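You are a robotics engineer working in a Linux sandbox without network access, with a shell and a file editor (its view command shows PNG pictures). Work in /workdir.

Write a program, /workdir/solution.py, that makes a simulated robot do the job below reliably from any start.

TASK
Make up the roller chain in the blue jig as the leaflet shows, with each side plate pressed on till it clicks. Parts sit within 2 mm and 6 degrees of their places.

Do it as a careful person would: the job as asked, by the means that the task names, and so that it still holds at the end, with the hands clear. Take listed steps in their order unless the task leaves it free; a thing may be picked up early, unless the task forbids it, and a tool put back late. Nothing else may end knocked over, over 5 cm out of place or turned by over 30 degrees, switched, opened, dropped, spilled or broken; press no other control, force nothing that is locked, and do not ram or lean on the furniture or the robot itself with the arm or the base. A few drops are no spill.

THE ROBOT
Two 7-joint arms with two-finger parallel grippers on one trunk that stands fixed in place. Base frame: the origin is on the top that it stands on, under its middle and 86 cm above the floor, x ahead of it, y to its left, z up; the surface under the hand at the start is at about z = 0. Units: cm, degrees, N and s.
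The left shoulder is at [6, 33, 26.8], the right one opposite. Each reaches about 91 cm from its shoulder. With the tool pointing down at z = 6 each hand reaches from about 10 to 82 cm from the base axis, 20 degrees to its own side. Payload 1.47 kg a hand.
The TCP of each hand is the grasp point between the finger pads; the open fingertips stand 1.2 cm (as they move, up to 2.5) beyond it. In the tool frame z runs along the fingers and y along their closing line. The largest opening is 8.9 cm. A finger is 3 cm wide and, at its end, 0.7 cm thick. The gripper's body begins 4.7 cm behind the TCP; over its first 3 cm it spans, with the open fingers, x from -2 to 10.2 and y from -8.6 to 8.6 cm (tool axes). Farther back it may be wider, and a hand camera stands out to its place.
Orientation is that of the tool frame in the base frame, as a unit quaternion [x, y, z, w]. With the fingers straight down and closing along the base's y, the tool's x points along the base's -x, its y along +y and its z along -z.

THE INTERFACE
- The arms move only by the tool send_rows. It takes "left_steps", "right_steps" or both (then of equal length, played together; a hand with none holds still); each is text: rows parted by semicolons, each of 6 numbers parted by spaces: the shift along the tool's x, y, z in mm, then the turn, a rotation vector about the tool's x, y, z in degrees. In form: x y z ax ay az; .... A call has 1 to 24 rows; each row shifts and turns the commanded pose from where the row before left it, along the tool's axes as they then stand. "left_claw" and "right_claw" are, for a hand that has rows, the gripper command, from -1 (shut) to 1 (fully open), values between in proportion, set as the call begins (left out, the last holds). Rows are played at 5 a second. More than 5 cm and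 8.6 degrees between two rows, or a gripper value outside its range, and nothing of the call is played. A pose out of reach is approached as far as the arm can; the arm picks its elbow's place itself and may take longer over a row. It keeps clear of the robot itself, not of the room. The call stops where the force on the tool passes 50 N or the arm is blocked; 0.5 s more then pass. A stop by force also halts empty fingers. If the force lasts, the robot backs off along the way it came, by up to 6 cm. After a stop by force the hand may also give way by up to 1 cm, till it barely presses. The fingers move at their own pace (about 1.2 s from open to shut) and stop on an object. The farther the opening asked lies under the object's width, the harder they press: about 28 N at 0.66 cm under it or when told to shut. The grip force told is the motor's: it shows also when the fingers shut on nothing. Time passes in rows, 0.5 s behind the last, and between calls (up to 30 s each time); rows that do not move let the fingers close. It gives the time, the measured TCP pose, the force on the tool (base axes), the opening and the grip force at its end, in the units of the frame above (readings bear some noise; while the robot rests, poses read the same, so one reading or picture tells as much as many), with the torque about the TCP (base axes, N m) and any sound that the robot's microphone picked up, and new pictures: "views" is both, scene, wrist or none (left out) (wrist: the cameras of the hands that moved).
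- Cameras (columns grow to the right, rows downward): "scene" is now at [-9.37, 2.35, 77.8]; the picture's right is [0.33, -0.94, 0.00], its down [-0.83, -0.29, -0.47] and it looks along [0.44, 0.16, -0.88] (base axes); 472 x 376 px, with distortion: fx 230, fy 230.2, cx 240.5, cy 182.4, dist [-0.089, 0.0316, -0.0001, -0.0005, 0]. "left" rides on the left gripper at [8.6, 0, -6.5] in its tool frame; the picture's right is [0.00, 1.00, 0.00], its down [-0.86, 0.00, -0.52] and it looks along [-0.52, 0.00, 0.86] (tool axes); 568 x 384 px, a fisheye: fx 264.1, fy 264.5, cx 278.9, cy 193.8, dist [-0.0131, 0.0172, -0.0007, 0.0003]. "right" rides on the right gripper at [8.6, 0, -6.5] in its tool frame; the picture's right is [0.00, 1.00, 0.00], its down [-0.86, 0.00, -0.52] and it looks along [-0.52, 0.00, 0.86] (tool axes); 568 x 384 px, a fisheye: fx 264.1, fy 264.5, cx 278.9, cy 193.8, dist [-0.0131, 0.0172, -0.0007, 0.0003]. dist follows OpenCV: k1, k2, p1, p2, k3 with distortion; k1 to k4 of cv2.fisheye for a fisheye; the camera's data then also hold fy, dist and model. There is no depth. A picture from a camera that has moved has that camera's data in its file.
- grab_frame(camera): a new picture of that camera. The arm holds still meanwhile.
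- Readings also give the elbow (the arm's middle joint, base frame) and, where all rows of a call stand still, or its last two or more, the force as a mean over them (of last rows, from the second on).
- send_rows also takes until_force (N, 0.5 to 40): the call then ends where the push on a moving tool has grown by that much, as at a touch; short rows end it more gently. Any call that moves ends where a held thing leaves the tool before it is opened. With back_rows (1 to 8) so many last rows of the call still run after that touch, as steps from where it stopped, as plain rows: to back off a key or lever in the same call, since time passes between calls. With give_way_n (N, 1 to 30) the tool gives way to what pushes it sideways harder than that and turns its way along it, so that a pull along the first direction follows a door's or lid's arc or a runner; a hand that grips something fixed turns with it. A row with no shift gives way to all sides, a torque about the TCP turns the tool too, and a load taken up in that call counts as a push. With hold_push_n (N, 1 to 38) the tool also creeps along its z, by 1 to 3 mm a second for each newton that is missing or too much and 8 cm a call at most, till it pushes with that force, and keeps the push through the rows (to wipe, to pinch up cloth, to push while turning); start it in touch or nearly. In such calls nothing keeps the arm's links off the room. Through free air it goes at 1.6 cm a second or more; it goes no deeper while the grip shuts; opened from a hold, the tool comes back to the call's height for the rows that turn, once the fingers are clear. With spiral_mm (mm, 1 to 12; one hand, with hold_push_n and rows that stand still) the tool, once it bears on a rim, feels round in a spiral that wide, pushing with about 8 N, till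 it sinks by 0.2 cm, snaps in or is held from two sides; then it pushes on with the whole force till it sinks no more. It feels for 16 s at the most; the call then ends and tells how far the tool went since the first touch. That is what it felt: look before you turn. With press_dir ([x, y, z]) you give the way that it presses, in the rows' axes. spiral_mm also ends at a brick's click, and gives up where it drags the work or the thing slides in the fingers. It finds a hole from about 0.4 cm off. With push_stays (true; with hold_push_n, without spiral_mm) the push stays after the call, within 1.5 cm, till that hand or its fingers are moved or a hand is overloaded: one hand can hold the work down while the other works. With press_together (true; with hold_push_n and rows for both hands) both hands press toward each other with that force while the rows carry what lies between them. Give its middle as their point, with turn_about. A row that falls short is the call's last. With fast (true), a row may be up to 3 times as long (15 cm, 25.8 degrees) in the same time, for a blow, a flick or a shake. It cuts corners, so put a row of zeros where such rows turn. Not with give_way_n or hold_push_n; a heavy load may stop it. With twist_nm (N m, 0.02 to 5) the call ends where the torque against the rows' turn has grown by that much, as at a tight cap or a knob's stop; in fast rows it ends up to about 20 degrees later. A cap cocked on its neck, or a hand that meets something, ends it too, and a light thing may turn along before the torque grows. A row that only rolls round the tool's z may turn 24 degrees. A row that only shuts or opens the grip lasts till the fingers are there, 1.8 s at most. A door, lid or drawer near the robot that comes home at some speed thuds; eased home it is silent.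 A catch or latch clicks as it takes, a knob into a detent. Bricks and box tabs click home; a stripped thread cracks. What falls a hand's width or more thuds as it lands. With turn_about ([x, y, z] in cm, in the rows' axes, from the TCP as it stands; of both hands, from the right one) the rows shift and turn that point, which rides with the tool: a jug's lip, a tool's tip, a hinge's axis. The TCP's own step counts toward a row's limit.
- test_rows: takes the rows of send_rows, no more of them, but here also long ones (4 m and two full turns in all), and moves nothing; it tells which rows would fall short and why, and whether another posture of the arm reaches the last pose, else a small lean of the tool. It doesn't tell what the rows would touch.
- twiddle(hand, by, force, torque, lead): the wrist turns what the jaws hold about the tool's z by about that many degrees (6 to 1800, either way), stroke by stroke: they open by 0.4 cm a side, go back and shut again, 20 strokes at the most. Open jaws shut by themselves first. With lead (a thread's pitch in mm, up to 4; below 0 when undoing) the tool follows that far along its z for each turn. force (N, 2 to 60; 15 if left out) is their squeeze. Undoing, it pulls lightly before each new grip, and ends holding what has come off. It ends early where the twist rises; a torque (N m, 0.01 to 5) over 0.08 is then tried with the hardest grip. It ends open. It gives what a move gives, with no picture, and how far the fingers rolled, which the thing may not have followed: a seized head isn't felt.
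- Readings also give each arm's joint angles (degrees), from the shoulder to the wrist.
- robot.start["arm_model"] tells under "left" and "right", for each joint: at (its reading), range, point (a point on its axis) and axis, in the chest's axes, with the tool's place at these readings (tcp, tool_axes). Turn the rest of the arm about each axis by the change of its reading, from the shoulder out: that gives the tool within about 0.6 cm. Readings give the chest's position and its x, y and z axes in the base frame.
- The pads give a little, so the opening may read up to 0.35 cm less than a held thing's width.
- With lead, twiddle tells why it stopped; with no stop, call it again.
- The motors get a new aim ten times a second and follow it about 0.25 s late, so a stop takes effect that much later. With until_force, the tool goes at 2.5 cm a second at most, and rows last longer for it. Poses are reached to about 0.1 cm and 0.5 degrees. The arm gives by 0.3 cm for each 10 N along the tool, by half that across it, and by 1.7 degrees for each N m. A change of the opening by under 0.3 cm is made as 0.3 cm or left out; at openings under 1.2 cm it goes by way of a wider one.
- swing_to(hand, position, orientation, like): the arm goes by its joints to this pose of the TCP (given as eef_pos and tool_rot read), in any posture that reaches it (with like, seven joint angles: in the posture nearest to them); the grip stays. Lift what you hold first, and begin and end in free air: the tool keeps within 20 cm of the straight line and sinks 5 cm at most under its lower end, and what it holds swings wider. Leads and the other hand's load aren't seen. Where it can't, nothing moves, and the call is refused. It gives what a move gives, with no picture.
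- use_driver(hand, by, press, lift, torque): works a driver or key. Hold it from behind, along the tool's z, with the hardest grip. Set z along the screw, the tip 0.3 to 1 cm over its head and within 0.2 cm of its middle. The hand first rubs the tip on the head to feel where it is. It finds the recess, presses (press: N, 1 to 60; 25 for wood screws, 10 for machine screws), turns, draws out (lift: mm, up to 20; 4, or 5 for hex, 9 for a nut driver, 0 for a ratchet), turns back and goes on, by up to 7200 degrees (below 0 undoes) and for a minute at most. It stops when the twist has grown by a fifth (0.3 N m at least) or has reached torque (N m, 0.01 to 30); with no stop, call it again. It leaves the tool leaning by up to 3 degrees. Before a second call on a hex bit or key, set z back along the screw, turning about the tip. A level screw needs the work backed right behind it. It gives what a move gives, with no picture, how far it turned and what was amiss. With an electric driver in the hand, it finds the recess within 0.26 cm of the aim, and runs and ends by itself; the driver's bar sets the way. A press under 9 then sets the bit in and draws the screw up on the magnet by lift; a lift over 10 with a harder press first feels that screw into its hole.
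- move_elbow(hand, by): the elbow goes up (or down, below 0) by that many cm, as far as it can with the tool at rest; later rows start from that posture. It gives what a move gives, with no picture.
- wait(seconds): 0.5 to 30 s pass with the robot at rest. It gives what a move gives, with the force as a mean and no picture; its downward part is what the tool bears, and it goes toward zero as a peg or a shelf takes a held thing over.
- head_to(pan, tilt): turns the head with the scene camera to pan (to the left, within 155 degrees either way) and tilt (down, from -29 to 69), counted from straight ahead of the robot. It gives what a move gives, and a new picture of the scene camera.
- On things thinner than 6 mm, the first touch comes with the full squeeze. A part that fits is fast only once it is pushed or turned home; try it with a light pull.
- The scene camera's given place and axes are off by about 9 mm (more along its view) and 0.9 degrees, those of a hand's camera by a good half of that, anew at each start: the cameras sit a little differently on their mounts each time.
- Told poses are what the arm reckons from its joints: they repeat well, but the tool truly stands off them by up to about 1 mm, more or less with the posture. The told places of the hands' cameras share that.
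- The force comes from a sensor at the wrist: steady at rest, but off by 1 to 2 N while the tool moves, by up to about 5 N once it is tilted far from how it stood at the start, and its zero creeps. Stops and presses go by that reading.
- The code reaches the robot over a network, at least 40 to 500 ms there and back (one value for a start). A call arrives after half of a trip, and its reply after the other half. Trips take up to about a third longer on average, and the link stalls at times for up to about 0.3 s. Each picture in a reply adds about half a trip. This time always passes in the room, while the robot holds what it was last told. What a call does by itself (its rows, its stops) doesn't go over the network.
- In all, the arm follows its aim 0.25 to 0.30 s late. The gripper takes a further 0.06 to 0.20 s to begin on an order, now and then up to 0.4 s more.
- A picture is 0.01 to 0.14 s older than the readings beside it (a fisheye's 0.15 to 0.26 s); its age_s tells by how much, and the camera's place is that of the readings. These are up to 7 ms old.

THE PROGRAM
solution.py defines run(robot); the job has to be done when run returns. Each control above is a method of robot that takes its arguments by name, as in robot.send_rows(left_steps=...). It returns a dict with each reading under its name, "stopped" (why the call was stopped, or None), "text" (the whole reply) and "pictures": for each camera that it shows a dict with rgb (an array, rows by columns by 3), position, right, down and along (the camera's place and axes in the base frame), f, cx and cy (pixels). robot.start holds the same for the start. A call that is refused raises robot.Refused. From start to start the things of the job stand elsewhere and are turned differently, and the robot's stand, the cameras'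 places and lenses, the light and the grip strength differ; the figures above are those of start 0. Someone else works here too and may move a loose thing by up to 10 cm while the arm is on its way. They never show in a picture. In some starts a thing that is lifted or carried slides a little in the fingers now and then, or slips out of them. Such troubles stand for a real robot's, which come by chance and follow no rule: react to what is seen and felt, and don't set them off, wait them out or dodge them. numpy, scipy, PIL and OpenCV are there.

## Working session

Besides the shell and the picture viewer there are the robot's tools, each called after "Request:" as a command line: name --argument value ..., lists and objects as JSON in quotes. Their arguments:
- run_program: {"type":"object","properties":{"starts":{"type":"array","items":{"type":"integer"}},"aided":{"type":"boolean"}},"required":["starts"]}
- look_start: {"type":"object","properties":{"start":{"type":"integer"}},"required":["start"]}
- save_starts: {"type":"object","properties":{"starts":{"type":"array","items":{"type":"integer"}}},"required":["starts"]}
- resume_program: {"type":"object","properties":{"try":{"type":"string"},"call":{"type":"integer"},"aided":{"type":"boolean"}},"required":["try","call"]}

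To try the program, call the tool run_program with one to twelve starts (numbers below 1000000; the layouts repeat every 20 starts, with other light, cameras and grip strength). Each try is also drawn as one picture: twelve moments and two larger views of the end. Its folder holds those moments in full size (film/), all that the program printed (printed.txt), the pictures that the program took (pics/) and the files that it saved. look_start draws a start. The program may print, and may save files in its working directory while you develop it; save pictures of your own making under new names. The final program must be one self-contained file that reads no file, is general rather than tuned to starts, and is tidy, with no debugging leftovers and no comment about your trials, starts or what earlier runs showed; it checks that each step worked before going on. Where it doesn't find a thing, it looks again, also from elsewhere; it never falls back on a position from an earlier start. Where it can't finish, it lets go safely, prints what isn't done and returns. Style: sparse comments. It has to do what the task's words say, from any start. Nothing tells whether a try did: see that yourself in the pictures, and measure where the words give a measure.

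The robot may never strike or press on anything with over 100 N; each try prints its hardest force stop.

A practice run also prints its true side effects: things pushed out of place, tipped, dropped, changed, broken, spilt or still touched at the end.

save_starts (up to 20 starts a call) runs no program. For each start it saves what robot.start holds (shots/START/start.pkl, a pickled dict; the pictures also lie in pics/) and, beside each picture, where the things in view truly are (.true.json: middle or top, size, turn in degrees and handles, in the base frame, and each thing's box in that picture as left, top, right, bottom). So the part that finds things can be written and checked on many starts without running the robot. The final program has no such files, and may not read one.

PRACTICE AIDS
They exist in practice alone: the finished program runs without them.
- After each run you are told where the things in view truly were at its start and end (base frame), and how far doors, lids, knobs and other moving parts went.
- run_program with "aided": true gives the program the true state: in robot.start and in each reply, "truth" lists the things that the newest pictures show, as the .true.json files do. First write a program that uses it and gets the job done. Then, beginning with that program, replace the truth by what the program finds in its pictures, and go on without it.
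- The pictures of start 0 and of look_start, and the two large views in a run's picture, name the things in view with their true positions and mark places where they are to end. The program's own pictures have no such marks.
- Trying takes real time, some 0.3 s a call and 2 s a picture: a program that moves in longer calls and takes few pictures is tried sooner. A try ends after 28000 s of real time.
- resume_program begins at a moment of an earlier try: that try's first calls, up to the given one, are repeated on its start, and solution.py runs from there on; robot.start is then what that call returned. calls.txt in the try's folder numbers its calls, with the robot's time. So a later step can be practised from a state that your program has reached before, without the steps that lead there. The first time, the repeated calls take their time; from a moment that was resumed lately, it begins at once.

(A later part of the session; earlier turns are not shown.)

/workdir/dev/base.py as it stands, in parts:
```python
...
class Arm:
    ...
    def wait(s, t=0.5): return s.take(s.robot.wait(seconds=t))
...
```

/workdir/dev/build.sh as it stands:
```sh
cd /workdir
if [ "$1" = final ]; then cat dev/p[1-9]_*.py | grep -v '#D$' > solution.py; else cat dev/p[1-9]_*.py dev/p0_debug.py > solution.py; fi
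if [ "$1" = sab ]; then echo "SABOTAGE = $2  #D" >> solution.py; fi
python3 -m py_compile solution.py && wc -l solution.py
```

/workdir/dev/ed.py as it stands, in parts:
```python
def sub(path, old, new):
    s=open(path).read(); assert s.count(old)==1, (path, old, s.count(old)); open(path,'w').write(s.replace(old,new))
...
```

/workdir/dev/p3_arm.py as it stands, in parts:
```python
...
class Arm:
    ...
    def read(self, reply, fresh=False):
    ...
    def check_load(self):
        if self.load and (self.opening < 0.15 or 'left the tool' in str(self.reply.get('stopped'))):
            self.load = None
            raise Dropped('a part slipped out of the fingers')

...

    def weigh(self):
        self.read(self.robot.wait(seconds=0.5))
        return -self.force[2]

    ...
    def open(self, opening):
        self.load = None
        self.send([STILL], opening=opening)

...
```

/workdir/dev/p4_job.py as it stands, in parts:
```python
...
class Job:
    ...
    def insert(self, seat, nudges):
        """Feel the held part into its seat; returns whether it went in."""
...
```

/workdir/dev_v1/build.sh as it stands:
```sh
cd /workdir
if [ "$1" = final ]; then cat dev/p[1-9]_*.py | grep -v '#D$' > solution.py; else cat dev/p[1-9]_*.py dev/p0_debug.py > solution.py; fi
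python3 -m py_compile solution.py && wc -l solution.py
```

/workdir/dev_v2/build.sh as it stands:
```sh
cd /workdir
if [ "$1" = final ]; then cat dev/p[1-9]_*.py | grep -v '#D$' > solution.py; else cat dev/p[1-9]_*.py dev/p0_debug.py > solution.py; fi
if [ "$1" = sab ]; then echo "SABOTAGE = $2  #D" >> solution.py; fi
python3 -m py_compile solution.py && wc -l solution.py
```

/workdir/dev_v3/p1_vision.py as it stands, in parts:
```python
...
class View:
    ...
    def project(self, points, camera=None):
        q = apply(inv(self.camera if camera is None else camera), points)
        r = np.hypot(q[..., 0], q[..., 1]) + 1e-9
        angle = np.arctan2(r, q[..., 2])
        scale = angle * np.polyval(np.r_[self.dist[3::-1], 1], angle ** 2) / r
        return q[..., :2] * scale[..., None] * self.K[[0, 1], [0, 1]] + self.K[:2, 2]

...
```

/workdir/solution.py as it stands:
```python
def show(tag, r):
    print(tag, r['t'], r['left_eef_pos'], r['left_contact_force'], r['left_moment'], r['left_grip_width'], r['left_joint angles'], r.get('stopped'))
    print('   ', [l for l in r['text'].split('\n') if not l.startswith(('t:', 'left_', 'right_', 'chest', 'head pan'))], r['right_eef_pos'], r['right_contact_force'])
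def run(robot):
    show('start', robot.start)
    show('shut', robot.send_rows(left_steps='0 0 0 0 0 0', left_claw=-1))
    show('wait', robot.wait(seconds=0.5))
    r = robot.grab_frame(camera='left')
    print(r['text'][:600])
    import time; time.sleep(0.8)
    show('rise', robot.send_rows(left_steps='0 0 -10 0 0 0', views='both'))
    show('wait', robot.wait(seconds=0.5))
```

Request:
resume_program --try "029_start73" --call 322

```text
start 73: the program ran to its end; ended at 604 s after 5 calls; force stops 1, the hardest at 50 N; side effects: chain plate2 is still touched; picture: runs/030_start73/film.png
truly, at the start (base frame, cm): pin link middle [35.8, 41.0, 4.9], turned -86.0 degrees; pin link middle [28.8, 42.2, 4.9], turned -96.0 degrees; pin link middle [21.8, 41.0, 4.9], turned -87.0 degrees; roller link middle [38.3, 1.0, 4.4], turned -93.0 degrees; roller link middle [32.3, -1.0, 4.4], turned -85.0 degrees; roller link middle [26.3, 1.0, 4.4], turned -88.0 degrees; roller link middle [20.3, -1.0, 4.4], turned -95.0 degrees; side plate middle [20.8, 29.5, 4.2], turned -90.0 degrees; side plate middle [20.8, 21.0, 4.2], turned -90.0 degrees; side plate middle [20.8, 12.5, 4.2], turned -90.0 degrees; bottom second sixteen-drawer parts cabinet drawer middle [56.3, 49.9, 38.9], slid to 0.0 (shut 0.0, open 12.5); bottom third sixteen-drawer parts cabinet drawer middle [56.3, 40.2, 38.9], slid to 0.0 (shut 0.0, open 12.5); wing nut middle [53.4, 32.0, 38.1], turned 102.0 degrees; bottom right sixteen-drawer parts cabinet drawer middle [56.3, 30.5, 38.9], slid to 0.0 (shut 0.0, open 12.5); chain leaflet middle [53.0, 18.0, 13.0], turned -90.0 degrees; nail middle [51.0, -25.0, 8.1], slid to 0.0 (shut 0.0, open 3.6)
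truly, at the end (base frame, cm): pin link middle [31.3, 15.9, 6.1], turned -90.0 degrees; pin link middle [31.3, 21.0, 6.1], turned -90.0 degrees; roller link middle [31.3, 18.5, 5.9], turned -90.0 degrees; roller link middle [31.3, 23.6, 5.9], turned -89.0 degrees; roller link middle [31.3, 13.4, 5.9], turned -90.0 degrees; side plate middle [20.8, 29.5, 4.2], turned -90.0 degrees; side plate middle [20.8, 21.0, 4.2], turned -90.0 degrees; side plate middle [21.1, 12.4, 5.3], turned -91.0 degrees; chain parts board middle [29.3, 21.0, 2.0], turned -90.0 degrees; chain jig middle [31.3, 21.0, 4.8], turned -90.0 degrees; corded drill middle [34.1, -50.1, 3.1], turned 180.0 degrees; burred steel strip middle [36.0, -25.0, 0.3], turned 86.0 degrees; drill trigger middle [32.0, -48.4, 2.3], slid to -0.0 (shut 0.0, open 0.8); nail middle [51.0, -25.0, 8.1], slid to 0.0 (shut 0.0, open 3.6); drill chuck middle [45.6, -43.5, 3.1], turned to 0.0 degrees (shut 0.0, open 360.0); chain leaflet middle [53.0, 18.0, 13.0], turned -90.0 degrees
truly, parts that move: bottom second sixteen-drawer parts cabinet drawer slides from 0 (shut) to 125 (open) mm: 0 at the start, 0 to 0 on the way, 0 at the end; bottom third sixteen-drawer parts cabinet drawer slides from 0 (shut) to 125 (open) mm: 0 at the start, 0 to 0 on the way, 0 at the end; bottom right sixteen-drawer parts cabinet drawer slides from 0 (shut) to 125 (open) mm: 0 at the start, 0 to 0 on the way, 0 at the end; nail slides from 0 (shut) to 36 (open) mm: 0 at the start, 0 to 0 on the way, 0 at the end; drill chuck turns from 0 (shut) to 360 (open) degrees: 0 at the start, 0 to 0 on the way, 0 at the end; drill trigger slides from 0 (shut) to 8 (open) mm: -0 at the start, -0 to -0 on the way, -0 at the end
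start 595.6 [20.87, 12.51, 6.27] [0.0, -0.1, 0.6] [0.04, 0.0, -0.02] 3.52 [54.5, -24.2, -0.6, 171.7, -0.6, 32.4, -35.3] None
    ["left joints allow a turn about the tool's z of: [180.0, -240.0]"] [29.94, -33.02, 26.01] [0.3, 1.0, -0.7]
shut 597.4 [20.87, 12.5, 6.29] [0.1, -0.2, 0.8] [0.04, -0.02, -0.01] 2.0 [54.5, -24.3, -0.6, 171.7, -0.6, 32.4, -35.3] None
    ["left joints allow a turn about the tool's z of: [180.0, -240.0]"] [29.94, -33.02, 26.01] [0.2, 0.9, -0.7]
wait 598.8 [21.13, 12.39, 6.4] [0.0, -0.3, 0.8] [0.07, -0.01, -0.02] 2.0 [54.1, -24.2, -0.2, 171.6, -1.0, 32.2, -34.6] stopped (left hand): the force on the tool passed its limit at 50 N (the readings are from after the stop); the commanded pose is now the measured one
    ['stops so far: 1, the hardest at 50 N', 'stopped (left hand): the force on the tool passed its limit at 50 N (the readings are from after the stop); the commanded pose is now the measured one'] [29.93, -33.02, 26.01] [0.4, 0.5, -0.5]
taken
rise 601.5 [21.07, 12.46, 7.33] [-0.1, -0.2, 0.5] [0.04, -0.01, -0.02] 2.0 [54.1, -26.8, -0.2, 171.3, -0.9, 35.1, -34.6] None
    ["left joints allow a turn about the tool's z of: [180.0, -250.0]", 'stops so far: 1, the hardest at 50 N'] [29.94, -33.03, 26.01] [0.3, 0.5, -0.5]
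wait 603.4 [21.07, 12.46, 7.32] [-0.1, -0.2, 0.6] [0.06, -0.02, -0.02] 2.0 [54.1, -26.8, -0.2, 171.3, -1.0, 35.0, -34.6] None
    ['stops so far: 1, the hardest at 50 N'] [29.94, -33.02, 26.01] [0.3, 0.7, -0.5]
```

```bash
cd /workdir && cat dev/ed.py && python3 - <<'EOF'
import sys; sys.path.insert(0,'dev')
from ed import *
sub(A,'''    def weigh(self):
        self.read(self.robot.wait(seconds=0.5))
        return''','''    def keep_still(self):
        reply = self.robot.wait(seconds=0.5)
        self.read(reply, fresh=bool(reply['stopped']))

    def weigh(self):
        self.keep_still()
        return''')
sub(A,'''        self.read(self.robot.wait(seconds=0.5))
        self.check_load()''','''        self.keep_still()
        self.check_load()''')
EOF
sh dev/build.sh final
cat > dev/unused.py <<'EOF'
import ast, re, collections
src = open('/workdir/solution.py').read()
tree = ast.parse(src)
words = collections.Counter(re.findall(r'[A-Za-z_][A-Za-z_0-9]*', src))
loads = collections.Counter()
for n in ast.walk(tree):
    if isinstance(n, ast.Name) and isinstance(n.ctx, ast.Load): loads[n.id] += 1
    if isinstance(n, ast.Attribute) and isinstance(n.ctx, ast.Load): loads[n.attr] += 1
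for n in ast.walk(tree):
    if isinstance(n, (ast.FunctionDef, ast.ClassDef)) and not loads[n.name] and not n.name.startswith('__'): print('unused def', n.name)
    if isinstance(n, ast.Name) and isinstance(n.ctx, ast.Store) and not loads[n.id] and n.id != '_': print('unused name', n.id, n.lineno)
    if isinstance(n, ast.Attribute) and isinstance(n.ctx, ast.Store) and not loads[n.attr]: print('unused attr', n.attr, n.lineno)
    if isinstance(n, (ast.Import, ast.ImportFrom)):
        for a in n.names:
            if not loads[(a.asname or a.name)]: print('unused import', a.name)
    if isinstance(n, ast.FunctionDef):
        used = {m.id for m in ast.walk(n) if isinstance(m, ast.Name) and isinstance(m.ctx, ast.Load)}
        for a in n.args.args:
            if a.arg not in used and a.arg != 'self': print('unused arg', n.name, a.arg)
        for m in ast.walk(n):
            if isinstance(m, ast.Name) and isinstance(m.ctx, ast.Store) and m.id not in used and m.id != '_': print('unused local', n.name, m.id)
import builtins
defined = set(dir(builtins))
for n in ast.walk(tree):
    if isinstance(n, (ast.FunctionDef, ast.ClassDef)): defined.add(n.name)
    if isinstance(n, ast.Name) and isinstance(n.ctx, ast.Store): defined.add(n.id)
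    if isinstance(n, ast.arg): defined.add(n.arg)
    if isinstance(n, ast.ExceptHandler) and n.name: defined.add(n.name)
    if isinstance(n, (ast.Import, ast.ImportFrom)): defined |= {a.asname or a.name for a in n.names}
print('undefined', {n.id for n in ast.walk(tree) if isinstance(n, ast.Name)} - defined)
print('long lines', [i + 1 for i, l in enumerate(src.split('\n')) if len(l) > 120])
EOF
python3 dev/unused.py; grep -n -i -E "open\(|log|sabot|_notes|truth|pickle|json|print|#" solution.py | grep -v "arm.open\|taker.open\|giver.open" | cut -c1-170
```

```text
def sub(path, old, new):
    s=open(path).read(); assert s.count(old)==1, (path, old, s.count(old)); open(path,'w').write(s.replace(old,new))
def between(path, start, end, new):
    s=open(path).read(); assert s.count(start)==1,(start,s.count(start)); i=s.index(start); j=s.index(end,i+1) if end else len(s); open(path,'w').write(s[:i]+new+s[j:])
A='/workdir/dev/p3_arm.py'; J='/workdir/dev/p4_job.py'; F='/workdir/dev/p2_find.py'; V='/workdir/dev/p1_vision.py'; D='/workdir/dev/p0_debug.py'
1499 solution.py
undefined set()
long lines [596]
25:# ---------------------------------------------------------------- poses
97:# ---------------------------------------------------------------- shapes
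241:# ---------------------------------------------------------------- pictures
261:        self.blueness = np.log((blue + 8) / (red + 8))
399:# ---------------------------------------------------------------- finding things
404:    blue = cv2.morphologyEx(blue.astype(np.uint8), cv2.MORPH_OPEN, np.ones((2, 2), np.uint8))
415:        misfit = abs(np.log(length / 23.3)) + 0.5 * abs(np.log(max(width, 0.1) / 6.4))
491:    return cv2.morphologyEx(mask.astype(np.uint8), cv2.MORPH_OPEN, np.ones((size, size), np.uint8))
616:# ---------------------------------------------------------------- arms
713:        # The joints stick a little, so the commanded pose is reckoned from several readings.
829:    def open(self, opening):
909:# ---------------------------------------------------------------- the job
1000:    # ------------------------------------------------------------ getting ready
1007:            # Its shoulder housing juts out to one side and would be in the right hand's way.
1070:    # ------------------------------------------------------------ keeping track of the parts
1093:        # Steel hardly shows against the jig's pockets, so the jig is always worth a closer look.
1118:                # From one side alone, a part on the rim of its seat can look seated.
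1198:            # Near an end of the board and leaning outwards, there is room to try again.
1220:            # Steeply pitched fingers have to point away from the shoulder, or the wrist flips over.
1231:    # ------------------------------------------------------------ making up the chain
1330:            # A link that is well onto its pins is let go: drawn back, it could take a pin link along.
1374:                    # The arm gives sideways under load, so each step also yields to the side force.
1401:            # Too low, the fingers catch the roller links; too high, they ride off the plate.
1496:        print('Stopped:', trouble)
1499:        print('Not done:', line)
```

```bash
cd /workdir && sed -n 1,30p solution.py; sed -n 560,614p solution.py
```

```text
"""Make up the roller chain in the blue jig: pin links, roller links, then side plates.

Lengths are in cm. A pose is a 4 x 4 matrix. A part's x runs along its length, its z along its
pins or holes, and its origin is the middle of its underside.
"""
import cv2
import numpy as np
from scipy.ndimage import map_coordinates
from scipy.spatial import cKDTree
from scipy.spatial.transform import Rotation as Rot

inv = np.linalg.inv
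norm = np.linalg.norm

PITCH = 2.54
THICK = 0.32
PIN_LENGTH = 3.25
ROLLER_HEIGHT = 2.23
JIG_HEIGHT = 1.5
POST_HEIGHT = 1.6
STAND_HEIGHT = 0.8
UP = np.array([0.0, 0.0, 1.0])


# ---------------------------------------------------------------- poses

def pose(p=(0, 0, 0), rotation=None):
    T = np.eye(4)
    T[:3, 3] = p
    if rotation is not None:
            place = view.on_plane(middle, z + apply(rest, shape.middle)[2])[0] * [1, 1, 0] + z * UP
            guesses = [level(place, yaw) @ rest for yaw in range(0, turns, 10)]
            for T in search([view], [mask], shape, guesses, shifts, 0.07)[:2]:
                T = settle([view], shape, T, reaches=(4, 3, 2, 1.5))
                cover = view.covers(shape, T) > 0
                if (cover & patch).sum() <= 0.3 * min(cover.sum(), patch.sum()):
                    continue
                score = view.agreement(shape, T) * min(1.0, 0.4 + 1.5 * mask[cover].mean())
                if best is None or score > best.score:
                    best = Part(shape, T, score)
    return best


def find_parts(view, board, shapes, within=True):
    """The parts of these shapes, all of one colour, that stand upright on the board beside the jig."""
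    mask = board.coloured(view, shapes[0].colour) & ~board.jig_mask(view) & within
    left, found = opened(mask, 2), []
    for _ in range(14):
        for area, place, patch in patches(view, left, board.z + 1)[:1]:
            if area > 16:
                pixels = np.argwhere(patch)
                far = norm(pixels - pixels[norm(pixels - pixels.mean(0), axis=1).argmax()], axis=1)
                patch[tuple(pixels[far > 4.5 * view.K[0, 0] / norm(place - view.camera[:3, 3])].T)] = False
            part = explain(view, mask, patch, shapes, board.z)
            if part is not None and part.score > 0.55:
                found.append(part)
                patch = cv2.dilate(view.covers(part.shape, part.T), np.ones((7, 7), np.uint8)) > 0
            left[patch] = 0
    return [part for part in found if tilt(part.T) < 10]


def find_askew(views, board, shape, place, known):
    """The part near place, however it lies, from views on several sides; None if there is none."""
    fresh = [board.unexplained(view, shape.colour, known) for view in views]
    masks = [0.5 * mask + 0.5 * board.coloured(view, shape.colour, 8.0) for view, mask in zip(views, fresh)]
    spots = place + grid(span(-7, 7, 0.3), span(-7, 7, 0.3), span(-3, 3.6, 0.3))
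    votes = np.mean([map_coordinates(cv2.blur(mask * 1.0, (15, 15)), view.project(spots).T[::-1], order=0).clip(0) ** 0.5
                     for view, mask in zip(views, fresh)], 0)
    peak = (votes * np.exp(-(norm(spots - place, axis=1) / 14) ** 2)).argmax()
    if votes[peak] < 0.25:
        return None
    place = spots[(votes > 0.85 * votes[peak]) & (norm(spots - spots[peak], axis=1) < 4)].mean(0)
    guesses = [pose(place, Rot.from_euler('xyz', angles, degrees=True)) @ pose(-shape.middle) for angles in
               grid(range(-80, 280 if shape is PIN_LINK else 100, 20), range(-40, 41, 20), range(0, 180, 15))]
    shifts = grid(*[span(-1.5, 1.5, 0.25)] * 3)
    parts = []
    for T in search(views, masks, shape, guesses, shifts, 0.15, known)[:16]:
        T = fit(views, shape, T, [0.5, 0.5, 0.5, 15, 15, 10], known, reaches=(7, 5, 4, 3, 2, 1.5))
        if shape is not PIN_LINK and T[2, 2] < 0:
            T = T @ shift(z=shape.height) @ turn('x', 180)
        new = shape.overlap(T, known) < 0.2 and all(norm((T - U)[:3, 3]) > 1.2 for kind, U in known if kind is shape)
        parts.append(Part(shape, T, new * np.mean([view.agreement(shape, T, known) for view in views])))
    best = max(parts, key=lambda part: part.score)
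    return best if best.score > 0.55 else None
```

```bash
cd /workdir && python3 - <<'EOF'
import sys; sys.path.insert(0,'dev')
from ed import *
sub(F,'''    votes = np.mean([map_coordinates(cv2.blur(mask * 1.0, (15, 15)), view.project(spots).T[::-1], order=0).clip(0) ** 0.5
                     for view, mask in zip(views, fresh)], 0)
''','''    votes = np.mean([map_coordinates(cv2.blur(mask * 1.0, (15, 15)).clip(0), view.project(spots).T[::-1],
                                     order=0) ** 0.5 for view, mask in zip(views, fresh)], 0)
''')
EOF
sh dev/build.sh final; python3 dev/unused.py; rm -rf dev_v4; mkdir dev_v4; cp dev/p[0-9]_*.py dev_v4/; cp solution.py dev_v4/solution_final.py; md5sum solution.py
```

```text
1499 solution.py
undefined set()
long lines []
a009b5729b4e609b8d4aa6c9b7b2691d  solution.py
```

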